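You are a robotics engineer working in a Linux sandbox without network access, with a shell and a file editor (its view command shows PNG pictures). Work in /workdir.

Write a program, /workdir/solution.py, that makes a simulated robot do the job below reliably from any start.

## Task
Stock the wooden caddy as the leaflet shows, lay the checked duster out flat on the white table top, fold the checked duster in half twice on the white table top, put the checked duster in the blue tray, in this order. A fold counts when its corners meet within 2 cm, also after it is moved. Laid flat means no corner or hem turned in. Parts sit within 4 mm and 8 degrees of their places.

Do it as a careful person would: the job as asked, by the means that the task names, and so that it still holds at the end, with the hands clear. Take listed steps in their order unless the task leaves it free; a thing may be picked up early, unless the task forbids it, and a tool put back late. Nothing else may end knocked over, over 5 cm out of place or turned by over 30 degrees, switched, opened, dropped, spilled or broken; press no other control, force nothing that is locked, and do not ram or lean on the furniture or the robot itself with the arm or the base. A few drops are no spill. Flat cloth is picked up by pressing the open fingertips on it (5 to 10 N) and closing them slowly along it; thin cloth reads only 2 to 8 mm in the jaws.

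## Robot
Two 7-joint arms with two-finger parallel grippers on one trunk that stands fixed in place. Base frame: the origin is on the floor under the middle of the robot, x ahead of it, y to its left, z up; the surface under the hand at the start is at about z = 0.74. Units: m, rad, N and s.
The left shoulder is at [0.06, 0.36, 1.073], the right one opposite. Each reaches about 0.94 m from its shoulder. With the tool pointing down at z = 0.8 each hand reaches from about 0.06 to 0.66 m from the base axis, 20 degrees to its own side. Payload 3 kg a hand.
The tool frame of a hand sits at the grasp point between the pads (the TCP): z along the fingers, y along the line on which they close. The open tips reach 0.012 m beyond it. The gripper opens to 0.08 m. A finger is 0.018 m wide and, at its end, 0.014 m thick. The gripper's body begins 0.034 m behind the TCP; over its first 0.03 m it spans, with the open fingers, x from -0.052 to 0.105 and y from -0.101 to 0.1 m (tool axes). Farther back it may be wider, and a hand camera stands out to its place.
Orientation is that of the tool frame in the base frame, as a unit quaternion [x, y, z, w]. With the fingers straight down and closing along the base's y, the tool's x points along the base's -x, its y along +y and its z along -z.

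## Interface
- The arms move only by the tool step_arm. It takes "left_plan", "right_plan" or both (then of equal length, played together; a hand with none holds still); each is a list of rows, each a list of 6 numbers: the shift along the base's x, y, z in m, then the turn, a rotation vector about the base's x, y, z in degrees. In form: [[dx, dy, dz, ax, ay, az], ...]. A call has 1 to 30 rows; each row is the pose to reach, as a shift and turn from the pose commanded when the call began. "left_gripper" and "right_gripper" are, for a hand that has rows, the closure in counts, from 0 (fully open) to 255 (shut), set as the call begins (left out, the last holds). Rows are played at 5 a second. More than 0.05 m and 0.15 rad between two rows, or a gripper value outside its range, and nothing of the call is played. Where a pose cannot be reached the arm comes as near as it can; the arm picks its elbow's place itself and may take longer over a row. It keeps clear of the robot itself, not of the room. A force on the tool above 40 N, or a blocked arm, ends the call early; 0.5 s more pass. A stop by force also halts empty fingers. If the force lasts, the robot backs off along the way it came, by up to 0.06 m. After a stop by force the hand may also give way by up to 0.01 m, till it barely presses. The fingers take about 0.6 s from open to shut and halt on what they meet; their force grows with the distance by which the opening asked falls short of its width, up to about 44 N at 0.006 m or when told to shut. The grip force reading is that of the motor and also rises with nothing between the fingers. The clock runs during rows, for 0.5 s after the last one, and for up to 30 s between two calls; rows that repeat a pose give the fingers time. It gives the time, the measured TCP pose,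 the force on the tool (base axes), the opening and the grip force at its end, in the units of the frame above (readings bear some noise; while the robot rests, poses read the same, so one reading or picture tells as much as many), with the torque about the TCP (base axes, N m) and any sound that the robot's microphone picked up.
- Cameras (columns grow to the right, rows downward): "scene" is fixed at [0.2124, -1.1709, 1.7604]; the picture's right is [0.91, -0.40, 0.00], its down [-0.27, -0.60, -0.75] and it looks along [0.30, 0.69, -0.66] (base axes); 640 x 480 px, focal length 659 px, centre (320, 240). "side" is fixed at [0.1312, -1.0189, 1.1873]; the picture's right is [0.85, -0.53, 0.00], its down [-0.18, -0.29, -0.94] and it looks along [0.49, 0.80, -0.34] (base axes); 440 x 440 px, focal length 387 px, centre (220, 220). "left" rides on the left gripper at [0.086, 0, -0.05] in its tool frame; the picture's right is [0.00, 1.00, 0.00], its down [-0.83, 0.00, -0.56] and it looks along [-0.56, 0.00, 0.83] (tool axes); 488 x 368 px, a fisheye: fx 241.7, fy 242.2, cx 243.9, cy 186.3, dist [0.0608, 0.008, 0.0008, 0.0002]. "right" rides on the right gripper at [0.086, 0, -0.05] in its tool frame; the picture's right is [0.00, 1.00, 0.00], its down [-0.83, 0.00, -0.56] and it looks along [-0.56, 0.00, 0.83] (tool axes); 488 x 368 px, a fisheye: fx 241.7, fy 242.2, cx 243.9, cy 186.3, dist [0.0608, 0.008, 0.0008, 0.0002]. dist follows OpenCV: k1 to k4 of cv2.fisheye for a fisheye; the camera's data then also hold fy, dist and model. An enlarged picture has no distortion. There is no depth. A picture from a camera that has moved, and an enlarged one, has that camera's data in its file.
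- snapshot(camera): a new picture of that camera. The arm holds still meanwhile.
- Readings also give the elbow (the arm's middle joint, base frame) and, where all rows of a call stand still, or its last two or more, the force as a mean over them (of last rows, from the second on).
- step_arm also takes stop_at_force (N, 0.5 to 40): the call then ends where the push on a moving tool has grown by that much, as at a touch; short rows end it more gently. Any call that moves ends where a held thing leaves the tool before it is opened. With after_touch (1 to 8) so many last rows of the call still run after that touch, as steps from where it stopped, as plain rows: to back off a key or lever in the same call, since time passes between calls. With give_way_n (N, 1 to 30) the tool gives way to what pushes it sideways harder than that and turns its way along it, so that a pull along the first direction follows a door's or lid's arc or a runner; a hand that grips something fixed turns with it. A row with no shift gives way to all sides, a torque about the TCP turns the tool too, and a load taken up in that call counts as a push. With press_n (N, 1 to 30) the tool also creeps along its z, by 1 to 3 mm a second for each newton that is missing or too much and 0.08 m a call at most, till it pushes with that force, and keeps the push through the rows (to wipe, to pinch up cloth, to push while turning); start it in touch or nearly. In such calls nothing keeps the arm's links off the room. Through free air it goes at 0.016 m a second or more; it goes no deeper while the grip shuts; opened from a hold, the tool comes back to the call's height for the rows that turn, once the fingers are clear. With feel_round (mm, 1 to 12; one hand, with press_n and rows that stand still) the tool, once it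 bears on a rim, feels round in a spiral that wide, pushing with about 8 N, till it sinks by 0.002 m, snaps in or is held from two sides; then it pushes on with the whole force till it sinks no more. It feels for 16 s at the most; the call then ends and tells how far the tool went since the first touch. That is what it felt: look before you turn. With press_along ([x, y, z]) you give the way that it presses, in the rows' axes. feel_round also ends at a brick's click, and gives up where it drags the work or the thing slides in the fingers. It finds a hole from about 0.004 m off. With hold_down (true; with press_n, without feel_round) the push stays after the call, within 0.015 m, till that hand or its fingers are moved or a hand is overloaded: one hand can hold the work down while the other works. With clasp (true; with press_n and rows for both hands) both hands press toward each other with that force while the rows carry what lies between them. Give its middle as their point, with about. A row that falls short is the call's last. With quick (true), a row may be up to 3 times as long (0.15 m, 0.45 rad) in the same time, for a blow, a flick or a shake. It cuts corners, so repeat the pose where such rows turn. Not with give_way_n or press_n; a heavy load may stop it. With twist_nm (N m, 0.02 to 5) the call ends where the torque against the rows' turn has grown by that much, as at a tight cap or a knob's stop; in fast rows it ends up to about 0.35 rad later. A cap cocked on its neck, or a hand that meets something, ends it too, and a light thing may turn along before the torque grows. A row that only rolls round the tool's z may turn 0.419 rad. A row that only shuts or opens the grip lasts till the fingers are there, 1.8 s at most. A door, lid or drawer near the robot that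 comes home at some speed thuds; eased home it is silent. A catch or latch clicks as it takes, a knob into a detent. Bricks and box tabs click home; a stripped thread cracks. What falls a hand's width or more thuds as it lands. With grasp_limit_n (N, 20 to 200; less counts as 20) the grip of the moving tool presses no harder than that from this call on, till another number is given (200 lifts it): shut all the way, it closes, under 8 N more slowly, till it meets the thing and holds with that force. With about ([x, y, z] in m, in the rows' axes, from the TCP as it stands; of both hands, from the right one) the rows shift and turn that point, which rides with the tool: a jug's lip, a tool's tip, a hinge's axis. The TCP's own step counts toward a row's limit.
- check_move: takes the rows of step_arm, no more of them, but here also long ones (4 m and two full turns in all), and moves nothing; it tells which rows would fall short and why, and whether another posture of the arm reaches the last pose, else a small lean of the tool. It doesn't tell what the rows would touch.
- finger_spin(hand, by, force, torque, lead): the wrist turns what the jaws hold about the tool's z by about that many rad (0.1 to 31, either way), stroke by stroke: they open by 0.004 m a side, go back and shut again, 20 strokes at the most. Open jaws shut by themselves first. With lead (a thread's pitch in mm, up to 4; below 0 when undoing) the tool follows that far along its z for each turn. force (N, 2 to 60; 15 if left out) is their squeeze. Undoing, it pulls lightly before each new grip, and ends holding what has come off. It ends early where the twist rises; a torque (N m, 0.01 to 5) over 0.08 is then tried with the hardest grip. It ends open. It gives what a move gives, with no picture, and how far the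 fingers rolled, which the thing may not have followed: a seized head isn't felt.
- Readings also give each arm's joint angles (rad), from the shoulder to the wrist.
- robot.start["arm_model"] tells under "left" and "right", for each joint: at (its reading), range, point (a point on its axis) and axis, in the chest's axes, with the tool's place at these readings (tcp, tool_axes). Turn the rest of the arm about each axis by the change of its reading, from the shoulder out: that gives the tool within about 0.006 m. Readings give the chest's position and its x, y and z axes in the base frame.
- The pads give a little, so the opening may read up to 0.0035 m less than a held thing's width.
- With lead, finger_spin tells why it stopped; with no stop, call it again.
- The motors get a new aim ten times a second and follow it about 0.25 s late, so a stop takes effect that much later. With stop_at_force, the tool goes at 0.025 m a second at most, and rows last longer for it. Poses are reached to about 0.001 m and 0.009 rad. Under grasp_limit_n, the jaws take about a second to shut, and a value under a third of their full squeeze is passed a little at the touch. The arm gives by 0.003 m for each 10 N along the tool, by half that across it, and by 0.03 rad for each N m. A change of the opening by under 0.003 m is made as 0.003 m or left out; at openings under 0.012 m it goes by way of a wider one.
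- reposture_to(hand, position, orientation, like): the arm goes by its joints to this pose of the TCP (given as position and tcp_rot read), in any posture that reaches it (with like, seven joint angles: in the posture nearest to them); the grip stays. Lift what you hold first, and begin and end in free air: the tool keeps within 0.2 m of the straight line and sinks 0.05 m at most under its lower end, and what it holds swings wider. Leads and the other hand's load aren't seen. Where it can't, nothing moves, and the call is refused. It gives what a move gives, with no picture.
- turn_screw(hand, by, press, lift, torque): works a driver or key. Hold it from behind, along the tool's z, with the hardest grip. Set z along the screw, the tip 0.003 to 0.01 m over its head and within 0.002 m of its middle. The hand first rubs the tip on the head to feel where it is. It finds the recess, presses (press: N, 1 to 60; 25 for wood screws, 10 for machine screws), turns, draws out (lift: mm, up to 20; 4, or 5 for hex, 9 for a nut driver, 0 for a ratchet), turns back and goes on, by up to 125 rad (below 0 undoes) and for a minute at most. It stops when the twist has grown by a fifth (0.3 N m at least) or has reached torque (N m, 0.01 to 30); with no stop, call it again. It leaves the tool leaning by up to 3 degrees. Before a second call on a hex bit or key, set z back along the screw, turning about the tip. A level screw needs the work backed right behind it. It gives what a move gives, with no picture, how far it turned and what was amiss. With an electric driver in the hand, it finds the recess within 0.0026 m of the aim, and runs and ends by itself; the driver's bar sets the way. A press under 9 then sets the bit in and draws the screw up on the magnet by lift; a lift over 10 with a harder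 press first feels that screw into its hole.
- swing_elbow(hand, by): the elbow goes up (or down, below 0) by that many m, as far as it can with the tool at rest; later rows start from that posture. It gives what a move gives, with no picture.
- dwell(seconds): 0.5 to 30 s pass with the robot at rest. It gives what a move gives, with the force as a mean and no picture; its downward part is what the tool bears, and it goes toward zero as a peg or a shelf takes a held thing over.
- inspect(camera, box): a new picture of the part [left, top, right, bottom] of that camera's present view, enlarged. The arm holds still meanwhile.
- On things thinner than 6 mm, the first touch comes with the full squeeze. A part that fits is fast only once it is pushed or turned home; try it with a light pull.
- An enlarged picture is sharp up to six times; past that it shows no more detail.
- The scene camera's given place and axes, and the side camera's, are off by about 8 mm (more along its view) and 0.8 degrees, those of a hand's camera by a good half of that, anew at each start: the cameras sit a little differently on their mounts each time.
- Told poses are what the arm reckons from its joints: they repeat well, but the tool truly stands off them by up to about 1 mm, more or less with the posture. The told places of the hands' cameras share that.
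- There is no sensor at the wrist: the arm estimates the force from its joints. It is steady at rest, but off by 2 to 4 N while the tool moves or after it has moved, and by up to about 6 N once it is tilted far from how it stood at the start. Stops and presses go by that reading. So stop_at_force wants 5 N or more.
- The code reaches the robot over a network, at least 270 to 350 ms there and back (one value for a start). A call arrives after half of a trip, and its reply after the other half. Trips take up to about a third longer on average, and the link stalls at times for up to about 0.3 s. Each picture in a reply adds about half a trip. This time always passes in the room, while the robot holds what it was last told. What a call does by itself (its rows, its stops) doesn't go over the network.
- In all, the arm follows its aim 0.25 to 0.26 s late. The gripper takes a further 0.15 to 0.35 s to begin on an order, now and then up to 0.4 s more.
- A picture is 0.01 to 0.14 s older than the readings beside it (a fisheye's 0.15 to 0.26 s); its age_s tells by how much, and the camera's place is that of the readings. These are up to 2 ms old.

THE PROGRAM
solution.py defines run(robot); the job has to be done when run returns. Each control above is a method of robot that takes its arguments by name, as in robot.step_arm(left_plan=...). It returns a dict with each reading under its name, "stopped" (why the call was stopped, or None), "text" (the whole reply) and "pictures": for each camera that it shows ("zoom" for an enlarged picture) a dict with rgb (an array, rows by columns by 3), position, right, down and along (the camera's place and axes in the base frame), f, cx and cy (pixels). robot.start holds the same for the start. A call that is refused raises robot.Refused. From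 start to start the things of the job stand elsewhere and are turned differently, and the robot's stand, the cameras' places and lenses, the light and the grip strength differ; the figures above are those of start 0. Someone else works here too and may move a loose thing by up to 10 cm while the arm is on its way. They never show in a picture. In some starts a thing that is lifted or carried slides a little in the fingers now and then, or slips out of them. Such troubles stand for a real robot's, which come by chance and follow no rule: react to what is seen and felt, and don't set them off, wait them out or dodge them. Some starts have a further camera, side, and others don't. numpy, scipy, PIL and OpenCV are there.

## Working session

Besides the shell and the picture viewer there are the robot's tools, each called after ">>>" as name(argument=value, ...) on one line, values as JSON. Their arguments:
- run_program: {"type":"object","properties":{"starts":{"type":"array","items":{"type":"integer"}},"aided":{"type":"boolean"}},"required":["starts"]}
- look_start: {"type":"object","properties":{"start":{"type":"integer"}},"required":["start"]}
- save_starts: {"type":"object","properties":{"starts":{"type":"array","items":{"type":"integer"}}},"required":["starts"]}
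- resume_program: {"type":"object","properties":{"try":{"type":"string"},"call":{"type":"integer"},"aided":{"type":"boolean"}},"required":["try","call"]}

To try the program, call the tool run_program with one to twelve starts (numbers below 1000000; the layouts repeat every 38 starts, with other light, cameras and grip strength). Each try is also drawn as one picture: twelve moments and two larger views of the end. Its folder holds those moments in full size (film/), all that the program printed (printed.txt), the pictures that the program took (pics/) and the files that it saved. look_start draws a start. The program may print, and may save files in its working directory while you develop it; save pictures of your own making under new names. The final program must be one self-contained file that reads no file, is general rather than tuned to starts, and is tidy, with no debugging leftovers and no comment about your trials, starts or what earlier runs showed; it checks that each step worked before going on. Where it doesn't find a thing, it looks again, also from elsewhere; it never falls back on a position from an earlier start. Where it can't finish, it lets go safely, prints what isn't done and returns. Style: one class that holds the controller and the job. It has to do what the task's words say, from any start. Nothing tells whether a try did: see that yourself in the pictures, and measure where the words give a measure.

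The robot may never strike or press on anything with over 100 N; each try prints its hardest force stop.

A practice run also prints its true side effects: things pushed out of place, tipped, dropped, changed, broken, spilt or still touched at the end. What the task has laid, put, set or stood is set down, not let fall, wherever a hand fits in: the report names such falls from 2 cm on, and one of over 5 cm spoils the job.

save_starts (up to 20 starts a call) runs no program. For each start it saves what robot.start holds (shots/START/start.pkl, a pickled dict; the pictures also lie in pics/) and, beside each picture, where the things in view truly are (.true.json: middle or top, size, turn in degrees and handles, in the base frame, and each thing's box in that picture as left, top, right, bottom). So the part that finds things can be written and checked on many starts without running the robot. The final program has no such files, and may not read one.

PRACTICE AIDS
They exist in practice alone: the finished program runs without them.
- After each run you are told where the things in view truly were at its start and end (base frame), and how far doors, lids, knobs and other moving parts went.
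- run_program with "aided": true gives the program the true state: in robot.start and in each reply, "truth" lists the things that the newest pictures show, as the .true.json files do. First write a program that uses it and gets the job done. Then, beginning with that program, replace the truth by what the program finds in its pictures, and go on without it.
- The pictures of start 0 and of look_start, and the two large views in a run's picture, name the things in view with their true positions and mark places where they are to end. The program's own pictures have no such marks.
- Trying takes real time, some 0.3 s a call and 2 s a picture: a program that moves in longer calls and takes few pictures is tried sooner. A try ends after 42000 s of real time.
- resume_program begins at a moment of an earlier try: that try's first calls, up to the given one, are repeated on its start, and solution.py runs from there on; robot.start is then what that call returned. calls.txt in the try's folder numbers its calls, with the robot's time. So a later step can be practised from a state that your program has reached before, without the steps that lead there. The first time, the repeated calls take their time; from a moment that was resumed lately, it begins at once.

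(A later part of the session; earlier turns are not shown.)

View /workdir/view/a.png

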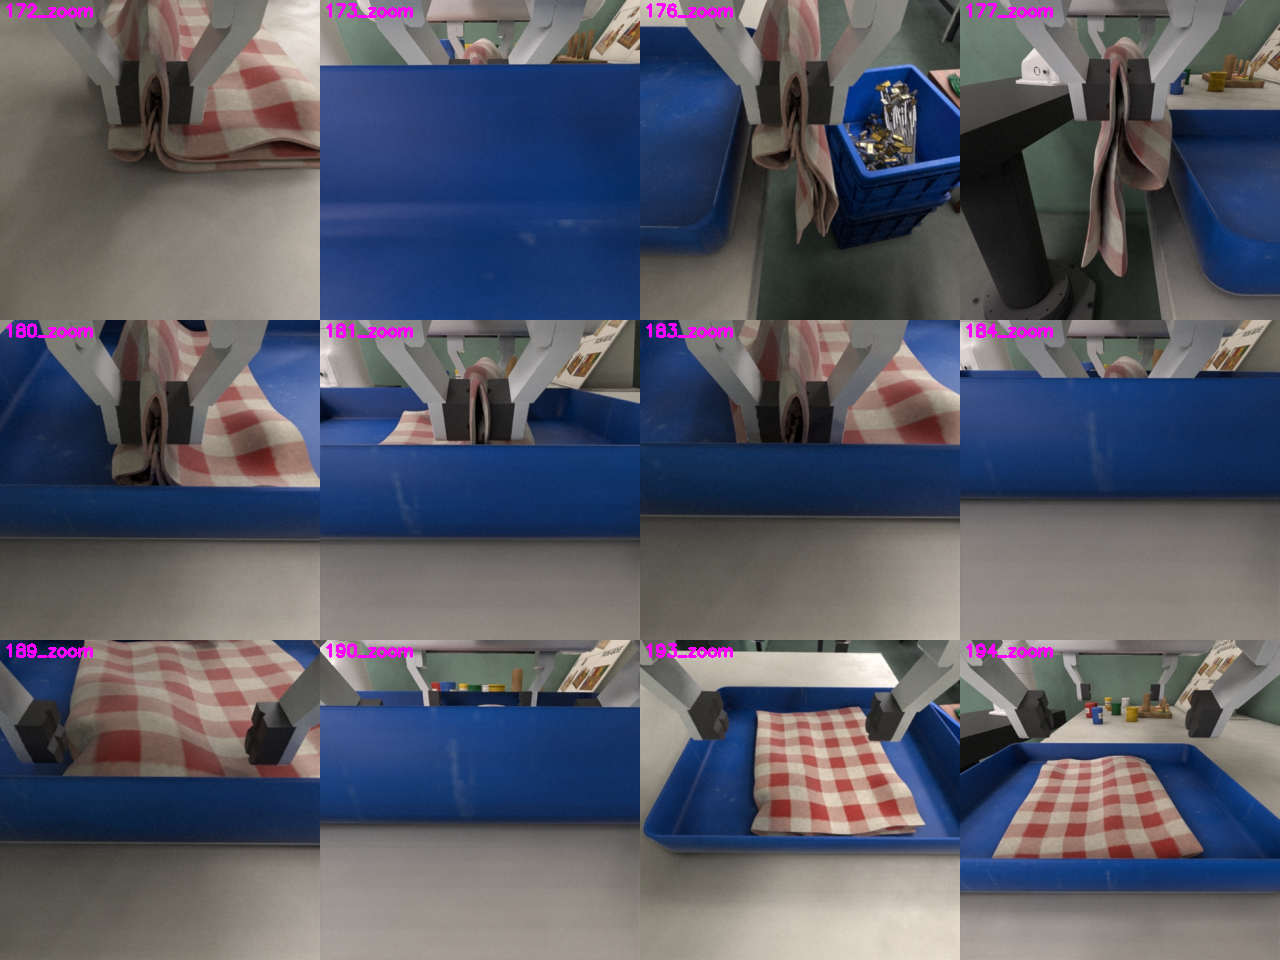

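```bash
cd /workdir && ls src dev tools && wc -l src/* && cat src/a_head.py src/b_geometry.py
```

```text
dev:
base.py
c1.py
c10.py
c11.py
c2.py
c3.py
c4.py
c5.py
c6.py
c7.py
c8.py
c9.py
cam.py
e1.py
e10.py
e11.py
e12.py
e2.py
e3.py
e4.py
e5.py
e6.py
e7.py
e8.py
e9.py
h.py
hook.py
kin.py
r1.py
r2.py
r3.py
r4.py
states.py

src:
a_head.py
b_geometry.py
c_control.py
d_see.py
e_parts.py
f_stock.py
h_cloth.py

tools:
build.sh
dry.py
last.sh
layouts.py
lib.py
mont.py
show.py
sq.py
states.py
truth.py
use.sh
   63 src/a_head.py
  354 src/b_geometry.py
  297 src/c_control.py
  247 src/d_see.py
  255 src/e_parts.py
  266 src/f_stock.py
  116 src/h_cloth.py
 1598 total
"""Stock the caddy, lay the duster flat, fold it twice and put it in the tray.

Lengths are in metres and angles in radians, in the base frame unless said
otherwise. A pose is a 4 x 4 matrix; a place on the table is (x, y, yaw).
"""
import itertools
from collections import namedtuple

import cv2
import numpy as np
from scipy import ndimage
from scipy.optimize import least_squares
from scipy.spatial.transform import Rotation

HANDS = ("left", "right")
OTHER = {"left": "right", "right": "left"}
SIDE = {"left": 1.0, "right": -1.0}
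FULL_OPEN = 0.08
CAMERA_SEAT = np.array([0.086, 0.0, -0.05])
STAND_HALF = np.array([0.165, 0.51])
COLUMN_RADIUS = 0.1

TABLE_Z = 0.74
TABLE_HALF = np.array([0.352, 0.685])
WALL_GAP = 0.0
TRAY_HALF = np.array([0.145, 0.1175])
TRAY_HEIGHT = 0.035
TRAY_FLOOR = 0.004
LEAFLET_HALF_WIDTH = 0.21
LEAFLET_HEIGHT = 0.265
LEAFLET_SETBACK = 0.096
LEAFLET_DEPTH = 0.193

HUES = {"red": 2, "amber": 32, "yellow": 49, "green": 141, "blue": 221}
BOARD_HALF = np.array([0.066, 0.126])
BOARD_Z = TABLE_Z + 0.018
PEG_RADIUS, PEG_Z, DISC_RADIUS = 0.005, TABLE_Z + 0.07, 0.026
HOLE_RADIUS, HOLE_Z, DOT_RADIUS, DOT_X = 0.0173, TABLE_Z + 0.006, 0.0063, -0.056
POST_RADIUS, POST_Z, POST_XY = 0.014, TABLE_Z + 0.08, (-0.031, -0.088)
CARRY_Z = POST_Z + 0.02
JAW_PLAY = 0.011
SPINS = np.radians(np.arange(0, 360, 10))
HEAP_Z = TABLE_Z + 0.07
PINCH_Z = 0.014
HOVER = 0.08
GIVE = 0.00055

# A round part: its radius, the radius of its bore, its height, its outer rims as (radius, height),
# how high over its foot it is gripped, and the height at which it enters its seat.
Shape = namedtuple("Shape", "name radius bore height rims grip mouth")
SPOOL = Shape("spool", 0.022, 0.0058, 0.044, ((0.022, 0.0), (0.022, 0.044)), 0.033, PEG_Z)
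POT = Shape("pot", 0.018, 0.0, 0.048, ((0.016, 0.002), (0.018, 0.039), (0.018, 0.048)), 0.041, BOARD_Z)
ROLL = Shape("tape roll", 0.027, 0.017, 0.019, ((0.027, 0.0), (0.027, 0.019)), 0.02, POST_Z)

# A part: where its foot is and which way its axis points. The leaflet's steps give that in the caddy's frame.
Part = namedtuple("Part", "colour shape spot axis", defaults=[(0.0, 0.0, 1.0)])
STOCK = (Part("green", SPOOL, (0.036, -0.093, BOARD_Z)), Part("yellow", SPOOL, (0.036, -0.031, BOARD_Z)),
         Part("red", SPOOL, (0.036, 0.031, BOARD_Z)), Part("white", SPOOL, (0.036, 0.093, BOARD_Z)),
         Part("yellow", POT, (-0.028, -0.019, HOLE_Z)), Part("red", POT, (-0.028, 0.037, HOLE_Z)),
         Part("blue", POT, (-0.028, 0.093, HOLE_Z)),
         *(Part("amber", ROLL, (*POST_XY, BOARD_Z + below * ROLL.height)) for below in range(3)))


def unit(vector):
    """The vector (or each vector of an array) scaled to length one."""
    vector = np.asarray(vector, float)
    return vector / np.maximum(np.linalg.norm(vector, axis=-1, keepdims=True), 1e-12)


def length(vector):
    """The length of a vector, or of each vector of an array."""
    return np.linalg.norm(vector, axis=-1)


def heading(angle):
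    """The level unit vector of a yaw angle."""
    return np.stack([np.cos(angle), np.sin(angle)], -1)


def bearing(vector):
    """The yaw angle of a level vector."""
    vector = np.asarray(vector)
    return np.arctan2(vector[..., 1], vector[..., 0])


def leftward(vector):
    """A level vector turned by a quarter turn to the left."""
    return np.stack([-vector[..., 1], vector[..., 0]], -1)


def wrap(angle):
    """The angle brought into -pi to pi."""
    return (angle + np.pi) % (2 * np.pi) - np.pi


def at_height(xy, z):
    """Level points with a height added."""
    xy = np.asarray(xy, float)[..., :2]
    return np.concatenate([xy, np.broadcast_to(z, xy.shape[:-1])[..., None]], -1)


def to_base(place, points):
    """Points given in the frame of a place (or of many places), in the base frame."""
    place, points = np.asarray(place, float), np.asarray(points, float)
    ahead = heading(place[..., 2])
    xy = place[..., :2] + points[..., :1] * ahead + points[..., 1:2] * leftward(ahead)
    return xy if points.shape[-1] == 2 else at_height(xy, points[..., 2])


def to_local(place, points):
    """Level points of the base frame, in the frame of a place."""
    place = np.asarray(place, float)
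    offset, ahead = np.asarray(points)[..., :2] - place[..., :2], heading(place[..., 2])
    return np.stack([(offset * ahead).sum(-1), (offset * leftward(ahead)).sum(-1)], -1)


def within(place, half, points):
    """Which points lie over the rectangle of these half sides at a place."""
    return (np.abs(to_local(place, points)) < half).all(-1)


def rigid(rotation, position):
    """The pose with this rotation matrix and position."""
    result = np.eye(4)
    result[:3, :3], result[:3, 3] = rotation, position
    return result


def upright(position, yaw=0.0):
    """The pose at a position that is only turned about the vertical."""
    return rigid(Rotation.from_rotvec([0.0, 0.0, yaw]).as_matrix(), position)


def transform(frame, points):
    """Points carried along by a pose."""
    return np.asarray(points) @ frame[:3, :3].T + frame[:3, 3]


def tool_pose(position, yaw=0.0, lean=(0.0, 0.0)):
    """A hand with its fingers down, its camera facing yaw and its jaws closing across that.

    lean is a level vector: the fingers point that way, tilted by its length.
    """
    tilt = Rotation.from_rotvec([lean[1], -lean[0], 0.0]) * Rotation.from_rotvec([0.0, 0.0, yaw])
    return rigid(tilt.as_matrix() @ np.diag([-1.0, 1.0, -1.0]), position)


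def camera_pose(eye, yaw, lean):
    """The tool pose, turned as in tool_pose, that has the hand's camera at eye."""
    pose = tool_pose(eye, yaw, lean)
    return rigid(pose[:3, :3], transform(pose, -CAMERA_SEAT))


def shifted(pose, up=0.0, level=(0.0, 0.0)):
    """The pose moved upward and along a level vector."""
    return rigid(pose[:3, :3], pose[:3, 3] + [level[0], level[1], up])


def turn_between(first, second):
    """The rotation vectors that take the first poses' axes to the second's."""
    change = second[..., :3, :3] @ np.swapaxes(first[..., :3, :3], -1, -2)
    return Rotation.from_matrix(change.reshape(-1, 3, 3)).as_rotvec().reshape(change.shape[:-1])


def subdivide(paths, step, swing):
    """Paths (per hand: alternatives x waypoints) cut into short moves that keep in step."""
    pieces = {hand: [path[:, :1]] for hand, path in paths.items()}
    for k in range(1, next(iter(paths.values())).shape[1]):
        legs = {hand: (path[:, k, :3, 3] - path[:, k - 1, :3, 3], turn_between(path[:, k - 1], path[:, k]))
                for hand, path in paths.items()}
        count = 1 + int(max(max(length(shift).max() / step, length(turn).max() / swing)
                            for shift, turn in legs.values()))
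        for hand, (shift, turn) in legs.items():
            for share in np.arange(1, count + 1) / count:
                poses = paths[hand][:, k - 1].copy()
                poses[:, :3, :3] = Rotation.from_rotvec(share * turn).as_matrix() @ poses[:, :3, :3]
                poses[:, :3, 3] += share * shift
                pieces[hand].append(poses[:, None])
    return {hand: np.concatenate(poses, 1) for hand, poses in pieces.items()}


def block(place, half, top, radius=0.0):
    """An obstacle: a box with rounded upright edges that stands on the floor."""
    return np.array([*place, *half, radius, top], float)


def side_gap(obstacle, points):
    """The level distance of points from an obstacle, below zero inside it."""
    beyond = np.abs(to_local(obstacle[:3], points)) - obstacle[3:5]
    return length(np.maximum(beyond, 0)) + np.minimum(beyond.max(-1), 0) - obstacle[5]


def gap(obstacles, points):
    """The distance of points from the nearest obstacle, below zero inside one."""
    least = np.full(points.shape[:-1], 1.0)
    for obstacle in obstacles:
        near = points[..., 2] < obstacle[6] + 0.12
        aside, above = side_gap(obstacle, points[near]), points[near][:, 2] - obstacle[6]
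        distance = np.hypot(np.maximum(aside, 0), np.maximum(above, 0)) + np.minimum(np.maximum(aside, above), 0)
        least[near] = np.minimum(least[near], distance)
    return least


def rectangle(half):
    """The corners of a rectangle about the origin, anticlockwise."""
    return np.array([[1, 1], [-1, 1], [-1, -1], [1, -1]]) * np.asarray(half, float)


def along_sides(corners, count=24):
    """Points spread over the sides of a polygon: the first of each side, then the second, and so on."""
    return np.concatenate(np.linspace(corners, np.roll(corners, -1, 0), count))


def grid(*axes):
    """All combinations of the values on the axes, one a row."""
    return np.stack(np.meshgrid(*axes, indexing="ij"), -1).reshape(-1, len(axes))


def project(view, points):
    """The pixels at which a view shows points."""
    local = (np.asarray(points) - view["frame"][:3, 3]) @ view["frame"][:3, :3]
    if view["dist"] is None:
        scale = 1 / np.maximum(local[..., 2], 1e-4)
    else:
        radius = np.maximum(np.hypot(local[..., 0], local[..., 1]), 1e-9)
        angle = np.arctan2(radius, local[..., 2])
        scale = angle * np.polyval([*view["dist"][::-1], 1.0], angle ** 2) / radius
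    return view["centre"] + view["focal"] * local[..., :2] * scale[..., None]


def sight_lines(view, pixels):
    """The directions in which a view's pixels look."""
    flat = (np.asarray(pixels, float) - view["centre"]) / view["focal"]
    if view["dist"] is None:
        local = unit(at_height(flat, 1.0))
    else:
        angles = np.linspace(0, 1.6, 800)
        angle = np.interp(length(flat), angles * np.polyval([*view["dist"][::-1], 1.0], angles ** 2), angles)
        local = at_height(unit(flat) * np.sin(angle)[..., None], np.cos(angle))
    return local @ view["frame"][:3, :3].T


def ground(view):
    """Where the sight line of each pixel of a view meets the plane of the table."""
    rows, columns = view["image"].shape[:2]
    lines = sight_lines(view, np.stack(np.meshgrid(np.arange(columns), np.arange(rows)), -1))
    eye = view["frame"][:3, 3]
    return eye + lines * (TABLE_Z - eye[2]) / np.minimum(lines[..., 2:], -0.01)


def sample(view, points, image=None):
    """What a view (or an image made of it) shows at points; NaN where they are hidden."""
    image = view["image"] if image is None else image
    pixels = project(view, points).astype(np.float32)
    count = pixels.size // 2
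    rows = np.resize(pixels, (count // 1024 + 1, 1024, 2))
    values = cv2.remap(image, rows, None, cv2.INTER_LINEAR, borderValue=(np.nan,) * 4)
    return values.reshape(-1, *image.shape[2:])[:count].reshape(*pixels.shape[:-1], *image.shape[2:])


def level_grid(centre, reach, step, z):
    """A square raster of points about a centre; columns run along x and rows along y."""
    ticks = np.arange(-round(reach / step), round(reach / step) + 1) * step
    return at_height(np.stack(np.meshgrid(ticks, ticks), -1) + np.asarray(centre)[:2], z)


def lightness(image):
    """High on the table and on most things on it, low on the green walls and the dark floor."""
    red, green, blue = np.moveaxis(np.log(image + 8), -1, 0)
    return np.maximum(red, blue) - 5 * np.clip(np.minimum(green - red, 3 * (green - blue)), 0, 0.2)


def blueness(image):
    """High on what is blue."""
    return 2 * np.clip(np.log((image[..., 2] + 8) / (image[..., :2].max(-1) + 8)), 0, 0.5)


def tint(image, colour):
    """From 0 to 1: how clearly each pixel has a colour. White stands for any light grey."""
    hue, saturation, value = np.moveaxis(cv2.cvtColor(np.nan_to_num(image), cv2.COLOR_RGB2HSV), -1, 0)
    if colour == "white":
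        share = np.clip((0.25 - saturation) / 0.1, 0, 1) * np.clip((value - 70) / 40, 0, 1)
    else:
        least = 0.25 if colour == "amber" else 0.35
        off = np.abs((hue - HUES[colour] + 180) % 360 - 180)
        share = np.clip((saturation - least) / 0.15, 0, 1) * np.clip((11 - off) / 4, 0, 1) * (value > 25)
    return np.where(np.isfinite(image[..., 0]), share, np.nan).astype(np.float32)


def reddish(image):
    """From 0 to 1: how clearly each pixel is red or pink, as three in four of the duster's checks are."""
    red, green, blue = np.moveaxis(np.log(image + 8), -1, 0)
    return np.clip((red - green - 1.5 * np.abs(green - blue) - 0.05) / 0.08, 0, 1)


def ring_mean(image, inner, outer):
    """At each pixel, the mean of an image between two radii (in pixels)."""
    distance = length(level_grid((0, 0), outer + 1, 1, 0))
    ring = np.clip(np.minimum(outer - distance, distance - inner) + 0.5, 0, 1)
    return cv2.filter2D(image, -1, ring / ring.sum())


def circle(centre, radius, count=40):
    """Points on a level circle."""
    return np.asarray(centre) + at_height(radius * heading(np.linspace(0, 2 * np.pi, count, endpoint=False)), 0.0)


def rim(centre, radius, count=40):
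    """Short strokes (pairs of points) along a level circle."""
    points = circle(centre, radius, count)
    return np.stack([points, points + 0.01 * at_height(leftward(points - centre), 0.0)], 1)


def pose_of(part):
    """The pose of a part (or of many), with z along its axis and y level."""
    axis = unit(part.axis)
    across = at_height(leftward(heading(bearing(axis))), 0.0)
    pose = np.tile(np.eye(4), (*axis.shape[:-1], 1, 1))
    pose[..., :3, :] = np.stack([np.cross(across, axis), across, axis, part.spot], -1)
    return pose


def middle_of(part):
    """The middle of a part."""
    return part.spot + unit(part.axis) * part.shape.height / 2


def flipped(part):
    """A part turned end over end."""
    return part._replace(spot=2 * middle_of(part) - part.spot, axis=-unit(part.axis))


def stands(part):
    """Whether a part stands upright on the table."""
    return part.axis[2] > 0.99 and part.spot[2] < TABLE_Z + 0.002


def hull_of(part, margin=0.003):
    """Points that span a part (or each of many)."""
    points = np.vstack([circle([0, 0, up + np.sign(up - 0.01) * margin], radius + margin, 24)
                        for radius, up in part.shape.rims])
    pose = pose_of(part)
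    return points @ np.swapaxes(pose[..., :3, :3], -1, -2) + pose[..., None, :3, 3]


def block_of(part):
    """A part as an obstacle."""
    rise, level, (_, radius, _, height, *_) = abs(part.axis[2]), length(part.axis[:2]), part.shape
    return block([*middle_of(part)[:2], bearing(part.axis)], (level * height / 2, (1 - rise) * radius),
                 middle_of(part)[2] + rise * height / 2 + level * radius, rise * radius)


def hull_of_block(obstacle, margin=0.003):
    """Points that span what stands of an obstacle above the table."""
    rounded = circle([0, 0, 0], obstacle[5] + margin, 12)[:, :2]
    outline = to_base(obstacle[:3], np.concatenate(along_sides(rectangle(obstacle[3:5]), 6)[:, None] + rounded))
    return np.vstack([at_height(outline, TABLE_Z), at_height(outline, obstacle[6] + margin)])


def covered(view, hulls):
    """The pixels of a view that convex bodies, each given by points, take up."""
    mask = np.zeros(view["image"].shape[:2], np.uint8)
    for points in hulls:
        pixels = np.clip(np.round(project(view, points)), -5000, 5000).astype(np.int32)
        cv2.fillConvexPoly(mask, cv2.convexHull(pixels), 1)
    return mask > 0


def best_place(rate, places, step, finest, size):
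    """Search from places, about step apart, for the one that rate(places, step) likes best.

    rate gives a row of marks for each place. Gives the place and its marks.
    """
    while True:
        marks = rate(places, step)
        order = np.argsort(-marks.sum(1))
        if step < finest:
            return places[order[0]], marks[order[0]]
        step /= 1.6
        nearby = grid(*[np.linspace(-step, step, 4)] * 3) / [1, 1, size]
        places = (places[order[:16], None] + nearby).reshape(-1, 3)


def fit_edges(view, strokes, pose, freedom, reaches=(6, 4, 2.5, 2)):
    """Move a body till its edges, given as strokes in its own frame, lie on those of a view.

    freedom tells how far it may shift along and turn about its own axes; reaches are in pixels.
    Gives its pose and the share of the strokes in sight that lie on an edge.
    """
    image, free = view["image"] - 0.55 * view["image"].mean(-1, keepdims=True), np.flatnonzero(freedom)

    def posed(amounts):
        change = np.zeros(6)
        change[free] = amounts * np.asarray(freedom)[free]
        return pose @ rigid(Rotation.from_rotvec(change[3:]).as_matrix(), change[:3])

    def misses(amounts, points, edges, normals):
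        return np.r_[((project(view, transform(posed(amounts), points)) - edges) * normals).sum(1), 0.3 * amounts]

    amounts = np.zeros(len(free))
    for reach in reaches:
        pixels, ticks = project(view, transform(posed(amounts), strokes)), np.arange(-reach, reach + 0.1, 0.25)
        normals = unit(leftward(pixels[:, 1] - pixels[:, 0]))
        ahead, behind = (cv2.remap(image, np.float32(pixels[:, :1] + (ticks + way)[:, None] * normals[:, None]),
                                   None, cv2.INTER_LINEAR, borderValue=(np.nan,) * 4) for way in (1.0, -1.0))
        steps = length(ahead - behind)
        seen, steps = np.isfinite(steps).all(1), np.nan_to_num(steps)
        peaks = ticks[steps.argmax(1)]
        weights = np.maximum(steps - 0.7 * steps.max(1, keepdims=True), 0) * (np.abs(ticks - peaks[:, None]) < 1.6)
        edges = pixels[:, 0] + (weights @ ticks / (weights.sum(1) + 1e-9))[:, None] * normals
        clear = seen & (steps.max(1) > 3.5) & (np.abs(peaks) < reach)
        best = least_squares(misses, amounts, args=(strokes[clear, 0], edges[clear], normals[clear]),
                             loss="cauchy", f_scale=reach / 8, max_nfev=20)
        amounts = best.x
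    return posed(amounts), (np.abs(best.fun[:clear.sum()]) < 0.7).sum() / max(seen.sum(), 0.3 * len(strokes))
```

```bash
cd /workdir && cat src/c_control.py
```

```text
class Job:
    """The controller of the two arms, and the job that it does.

    A step that cannot go on raises RuntimeError; its caller tries again or gives up.
    """

    def __init__(self, robot):
        self.robot = robot
        self.readings = dict(robot.start)
        self.arms = {hand: self.arm_model(hand) for hand in HANDS}
        self.aim = {hand: self.pose(hand) for hand in HANDS}
        self.mount = {hand: np.eye(4) for hand in HANDS}
        self.rest, self.gains, self.saved = {}, {}, {}
        self.table = self.tray = self.leaflet = self.caddy = self.heap = None
        self.loose, self.seated = [], []
        self.load = {hand: np.empty((0, 4)) for hand in HANDS}

    # ------------------------------------------------------------ readings and moves

    def pose(self, hand):
        """The measured pose of a hand."""
        return rigid(Rotation.from_quat(self.readings[hand + "_tcp_rot"]).as_matrix(),
                     self.readings[hand + "_position"])

    def joints(self, hand):
        """The measured joint angles of an arm."""
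        return np.array(self.readings[hand + "_joint angles"], float)

    def opening(self, hand):
        """The measured gap between a hand's pads."""
        return float(self.readings[hand + "_gripper_width"])

    def order(self, control, **arguments):
        """Call one of the robot's controls and keep its readings."""
        try:
            reply = getattr(self.robot, control)(**arguments)
        except self.robot.Refused as refusal:
            raise RuntimeError(f"{control} was refused: {refusal}") from refusal
        self.readings.update(reply)
        return reply

    def move(self, paths, step=0.04, settle=0, opening=None, **options):
        """Take hands along straight lines through their waypoints, in step.

        Returns whether a touch ended the move. Without options that ask for
        touch, a stop or a missed goal raises RuntimeError.
        """
        rows = subdivide({hand: np.array([[self.aim[hand], *path, *path[-1:] * settle]])
                          for hand, path in paths.items()}, step, 0.14)
        for first in range(1, next(iter(rows.values())).shape[1], 30):
            arguments = dict(options)
            for hand in paths:
                poses, start = rows[hand][0, first:first + 30], self.aim[hand]
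                arguments[hand + "_plan"] = np.hstack([poses[:, :3, 3] - start[:3, 3],
                                                       np.degrees(turn_between(start, poses))]).tolist()
                if opening is not None:
                    arguments[hand + "_gripper"] = int(round(255 * (1 - opening / FULL_OPEN)))
            reply = self.order("step_arm", **arguments)
            short = "out of reach" in reply["text"]
            for hand in paths:
                strayed = reply["stopped"] or short or "press_n" in options
                self.aim[hand] = self.pose(hand) if strayed else rows[hand][0, first:first + 30][-1]
            if short or (reply["stopped"] and not {"stop_at_force", "press_n"} & set(options)):
                raise RuntimeError(reply["stopped"] or "a pose was out of reach")
            if reply["stopped"]:
                return True
        return False

    def set_jaws(self, hands, opening, **options):
        """Open or shut the jaws of hands that stay where they are."""
        self.move({hand: [self.aim[hand]] for hand in hands}, opening=opening, **options)

    def travel(self, hand, goal):
        """Take an arm through free air to the joint angles goal, if need be by a detour."""
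        start = self.joints(hand)
        if np.abs(goal - start).max() < 0.02:
            return
        ends = np.array([start, goal])
        routes = [[]]
        for rise in (0.07, 0.16):
            raised = np.array([shifted(pose, rise) for pose in self.flange(hand, ends)])
            above = self.solve(hand, ends, raised, 8)[0]
            routes += [[above[0]], [above[1]], [above[0], above[1]]]
        if hand in self.rest:
            routes += [[self.rest[hand]], [above[0], self.rest[hand], above[1]]]
        rooms = [self.route_room(hand, [start, *route, goal]) for route in routes]
        wanted = min(0.025, max(rooms) - 0.002)
        if max(rooms) < min(0.002, self.route_room(hand, [start, start]) - 0.002):
            raise RuntimeError(f"the {hand} arm has no free way")
        for posture in [*next(route for route, room in zip(routes, rooms) if room >= wanted), goal]:
            self.reposture(hand, posture)

    def reposture(self, hand, posture):
        """Turn an arm's joints evenly to a posture, in two legs if the tool would swing wide."""
        joints = np.linspace(self.joints(hand), posture, 13)
        poses = self.flange(hand, joints)
        tips = poses[:, :3, 3]
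        if (min(tips[[0, -1], 2]) - tips[:, 2].min() > 0.035
                or length(tips - np.linspace(tips[0], tips[-1], 13)).max() > 0.15):
            self.reposture(hand, joints[6])
        reply = self.order("reposture_to", hand=hand, position=tips[-1].tolist(), like=posture.tolist(),
                           orientation=Rotation.from_matrix(poses[-1, :3, :3]).as_quat().tolist())
        self.aim[hand] = self.pose(hand) if reply["stopped"] else poses[-1]
        if reply["stopped"]:
            raise RuntimeError(reply["stopped"])

    def park(self, hand):
        """Draw an arm back to its own side, clear of the work."""
        if hand not in self.rest:
            shoulder, side = self.arms[hand]["points"][0, :2], SIDE[hand]
            choices = [(abs(swing - 0.6) + 4 * reach,
                        [tool_pose(at_height(shoulder + reach * heading(side * swing), TABLE_Z + 0.3), side * swing)])
                       for swing in np.arange(-0.6, 0.9, 0.15) for reach in (0.33, 0.39)]
            found = self.plan({hand: choices}, margin=0.04)
            if found is None:
                raise RuntimeError(f"the {hand} arm has no place to wait")
            self.rest[hand] = found[hand]["posture"]
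        self.travel(hand, self.rest[hand])

    # ------------------------------------------------------------ arm model and planning

    def arm_model(self, hand):
        """The joints of an arm in the base frame, and balls that fill its links."""
        told = self.robot.start["arm_model"][hand]
        chest = rigid(np.transpose(self.robot.start["chest axes"]), self.robot.start["chest position"])
        points, axes = transform(chest, told["point"]), unit(np.array(told["axis"]) @ chest[:3, :3].T)
        tool = chest @ rigid(Rotation.from_matrix(np.transpose(told["tool_axes"])).as_matrix(), told["tcp"])
        upper = unit(points[2] - points[1])
        fore = axes[4] * np.sign(axes[4] @ (points[4] - points[3]))
        inward, fingers = -SIDE[hand] * axes[5], tool[:3, 2]
        hub = tool[:3, 3] + fingers * ((points[5] - tool[:3, 3]) @ fingers)
        balls = [(2, points[1] + along * upper, 0.06) for along in (0.12, 0.22)]
        balls += [(3, points[3] + across * axes[3], 0.057) for across in (-0.06, 0.0, 0.06)]
        balls += [(4, points[4] - back * fore + across * inward, radius) for back, across, radius in (
            (0.29, 0.0, 0.06), (0.22, 0.0, 0.06), (0.17, 0.045, 0.05), (0.12, 0.075, 0.038),
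            (0.07, 0.085, 0.038), (0.0, 0.08, 0.052), (0.0, 0.04, 0.05), (0.0, -0.005, 0.05))]
        balls += [(5, hub + along * fingers, 0.047) for along in (-0.035, 0.0, 0.04, 0.075)]
        low, high = np.transpose(told["range"])
        return {"zero": np.array(told["at"]), "low": low + 0.04, "high": high - 0.04, "points": points, "axes": axes,
                "tool": tool, "links": np.array([ball[0] for ball in balls]),
                "balls": np.array([[*ball[1], ball[2]] for ball in balls])}

    @staticmethod
    def gripper_balls(opening):
        """Balls (x, y, z, radius in the tool frame) that fill the gripper; the fingers come first."""
        fingers = [(0.0, side * (opening / 2 + out), z, radius)
                   for out, z, radius in ((0.007, 0.004, 0.0085), (0.008, -0.008, 0.009),
                                          (0.013, -0.02, 0.01), (0.016, -0.032, 0.012)) for side in (-1, 1)]
        body = [(0.0, y, -0.057, 0.023) for y in np.linspace(-0.081, 0.081, 9)]
        body += [(0.0, y, -0.09, 0.026) for y in np.linspace(-0.078, 0.078, 5)]
        fittings = [(-0.034, 0.0, -0.064, 0.024), (0.089, 0.0, -0.067, 0.021), (0.056, 0.0, -0.087, 0.014),
                    (-0.048, 0.048, -0.135, 0.026), (-0.048, -0.048, -0.135, 0.026)]
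        return np.array(fingers + body + fittings)

    def link_frames(self, hand, joints):
        """How each link has moved from the model's posture, for rows of joint angles."""
        arm = self.arms[hand]
        turns = (joints - arm["zero"])[..., None] * arm["axes"]
        frames = np.zeros((len(joints), 7, 4, 4))
        frames[..., :3, :3] = Rotation.from_rotvec(turns.reshape(-1, 3)).as_matrix().reshape(-1, 7, 3, 3)
        frames[..., :3, 3] = arm["points"] - np.einsum("nkij,kj->nki", frames[..., :3, :3], arm["points"])
        frames[..., 3, 3] = 1
        for k in range(1, 7):
            frames[:, k] = frames[:, k - 1] @ frames[:, k]
        return frames

    def flange(self, hand, joints):
        """The tool poses for rows of joint angles."""
        return self.link_frames(hand, joints)[:, 6] @ self.arms[hand]["tool"]

    def body(self, hand, joints, opening, laden=False):
        """Centres (per row of joint angles) and radii of the balls of gripper, arm and, if laden, what it holds."""
        arm, gripper = self.arms[hand], self.gripper_balls(opening)
        gripper = np.vstack([gripper, self.load[hand]]) if laden else gripper
        centres = np.vstack([transform(arm["tool"], gripper[:, :3]), arm["balls"][:, :3]])
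        frames = self.link_frames(hand, joints)[:, np.r_[np.full(len(gripper), 6), arm["links"]], :3]
        return (np.einsum("nkij,kj->nki", frames[..., :3], centres) + frames[..., 3],
                np.r_[gripper[:, 3], arm["balls"][:, 3]])

    def solve(self, hand, joints, goals, rounds):
        """Move rows of joint angles by the least change toward poses; also tells which get there."""
        arm = self.arms[hand]
        for remaining in range(rounds, -1, -1):
            frames = self.link_frames(hand, joints)
            tools = frames[:, 6] @ arm["tool"]
            error = np.hstack([goals[:, :3, 3] - tools[:, :3, 3], 0.3 * turn_between(tools, goals)])
            if remaining == 0 or np.abs(error).max() < 1e-5:
                break
            axes = np.einsum("nkij,kj->nki", frames[..., :3, :3], arm["axes"])
            points = np.einsum("nkij,kj->nki", frames[..., :3, :3], arm["points"]) + frames[..., :3, 3]
            rates = np.concatenate([np.cross(axes, tools[:, None, :3, 3] - points), 0.3 * axes], 2)
            normal = rates.transpose(0, 2, 1) @ rates + 1e-4 * np.eye(6)
            change = (rates @ np.linalg.solve(normal, error[..., None]))[..., 0]
            change /= np.maximum(np.abs(change).max(1, keepdims=True) / 0.5, 1)
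            joints = np.clip(joints + change, arm["low"], arm["high"])
        wrist = frames[:, 4, :3, :3] @ arm["points"][4] + frames[:, 4, :3, 3]
        return joints, (length(error) < 0.001) & (length(wrist - arm["points"][0]) < 0.711)

    def obstacles(self, without=None):
        """All that the arms must keep off but the table top; without is a part to leave out."""
        found = [block([*to_base(self.table, way * (TABLE_HALF + WALL_GAP + 2)), self.table[2]], (2, 2), 3.0)
                 for way in np.eye(2)]
        if self.leaflet is None:
            found.append(block([*to_base(self.table, [0.22, 0]), self.table[2]], (0.12, TABLE_HALF[1]),
                               TABLE_Z + LEAFLET_HEIGHT))
        for share in np.linspace(0, 1, 8, endpoint=False) if self.leaflet is not None else ():
            front = share * LEAFLET_SETBACK
            found.append(block([*to_base(self.leaflet, [(front + LEAFLET_DEPTH) / 2, 0]), self.leaflet[2]],
                               ((LEAFLET_DEPTH - front) / 2, LEAFLET_HALF_WIDTH),
                               TABLE_Z + (share + 0.125) * LEAFLET_HEIGHT))
        for way in np.vstack([np.eye(2), -np.eye(2)]) if self.tray is not None else ():
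            found.append(block([*to_base(self.tray, way * (TRAY_HALF - 0.002)), self.tray[2]],
                               np.where(way, 0.002, TRAY_HALF), TABLE_Z + TRAY_HEIGHT))
        return found + self.caddy_obstacles(without)

    def room(self, centres, radii, obstacles):
        """How far rows of balls keep from obstacles, from the robot's stand and, the fingers apart, from the table."""
        tops = gap([block(self.table, TABLE_HALF, TABLE_Z), block((0, 0, 0), STAND_HALF, TABLE_Z + 0.01)], centres) - radii
        columns = [block([*arm["points"][0, :2], 0], (0, 0), arm["points"][0, 2] - 0.1, COLUMN_RADIUS)
                   for arm in self.arms.values()]
        return np.minimum((gap([*obstacles, *columns], centres) - radii).min(-1), tops[..., 8:].min(-1))

    @staticmethod
    def room_between(first, second):
        """How far two arms, each given as centres and radii, keep apart beyond what the robot demands."""
        distance = length(first[0][..., :, None, :] - second[0][..., None, :, :])
        return (distance - first[1][:, None] - second[1]).min((-1, -2)) - 0.025

    def idle_body(self, hand):
        """The balls of an arm as it stands."""
        return self.body(hand, self.joints(hand)[None], self.opening(hand))

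    def route_room(self, hand, postures):
        """The least room on a way by the joints through postures."""
        joints = np.vstack([np.linspace(start, end, 24) for start, end in zip(postures, postures[1:])])
        centres, radii = body = self.body(hand, joints, self.opening(hand), laden=True)
        return min(self.room(*body, self.obstacles()).min(), (centres[..., 2] - radii).min() - TABLE_Z,
                   self.room_between(body, self.idle_body(OTHER[hand])).min())

    def trace(self, hand, paths, elbows):
        """The joint angles along finely cut paths, and which of the paths the arm can follow."""
        side, first = SIDE[hand], paths[:, 0]
        toward = bearing(first[:, :2, 3] - 0.2 * first[:, :2, 2] - self.arms[hand]["points"][0, :2])
        roll = side * (bearing(first[:, :2, 1] - leftward(first[:, :2, 0])) - np.pi / 2 - toward)
        middle = (self.arms[hand]["low"][6] + self.arms[hand]["high"][6]) / 2
        joints = np.tile([0.0, 0.4, 0.0, 1.9, 0.0, 0.9, 0.0], (len(paths), 1))
        joints[:, 0], joints[:, 2] = -side * toward - 0.8 * elbows, elbows
        joints[:, 6] = middle + wrap(roll - middle)
        joints, able = self.solve(hand, joints, first, 14)
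        course = np.repeat(joints[:, None], paths.shape[1], 1)
        for k in range(1, paths.shape[1]):
            live = np.flatnonzero(able)
            if len(live):
                course[live, k], able[live] = self.solve(hand, course[live, k - 1], paths[live, k], 3)
        return course, able

    def plan(self, choices, opening=FULL_OPEN, margin=0.01, obstacles=None):
        """The cheapest of each hand's (cost, waypoints) choices that the arms can follow together.

        Gives, per hand, the choice's index, path, cost and starting posture, or None.
        """
        obstacles = self.obstacles() if obstacles is None else obstacles
        fine = subdivide({hand: np.array([path for _, path in options]) for hand, options in choices.items()},
                         0.06, 0.35)
        ranked = {}
        for hand, options in choices.items():
            index, elbows = np.tile(np.arange(len(options)), 3), np.repeat([0.0, -0.7, 0.7], len(options))
            course, able = self.trace(hand, fine[hand][index], elbows)
            if not able.any():
                return None
            course, index, elbows = course[able], index[able], elbows[able]
            centres, radii = self.body(hand, course.reshape(-1, 7), opening)
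            centres = centres.reshape(*course.shape[:2], -1, 3)
            room = self.room(centres, radii, obstacles).min(1)
            cost = (np.array([options[i][0] for i in index]) + 0.2 * np.abs(elbows)
                    + 40 * np.maximum(margin + 0.012 - room, 0) + 0.02 * length(course[:, 0] - self.joints(hand)))
            ranked[hand] = [{"index": index[i], "path": options[index[i]][1], "cost": cost[i],
                             "posture": course[i, 0], "body": (centres[i], radii)}
                            for i in np.argsort(cost) if room[i] >= margin][:40]
        for picks in sorted(itertools.product(*ranked.values()), key=lambda ps: sum(p["cost"] for p in ps)):
            bodies = [pick["body"] for pick in picks]
            idle = OTHER[next(iter(choices))]
            if len(picks) == 1:
                bodies.append(self.body(idle, self.rest.get(idle, self.joints(idle))[None], FULL_OPEN))
            if self.room_between(*[(c[:1], r) for c, r in bodies]).min() > 0.005 \
                    and self.room_between(*bodies).min() > 0.005:
                return dict(zip(choices, picks))
        return None

    def take_up(self, plan):
        """Bring the arms to the start of a plan; an arm that has no part in it waits aside."""
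        for hand in HANDS:
            if hand not in plan:
                self.park(hand)
        for hand in sorted(plan, key=lambda h: -self.route_room(h, [self.joints(h), plan[h]["posture"]])):
            self.travel(hand, plan[hand]["posture"])
```

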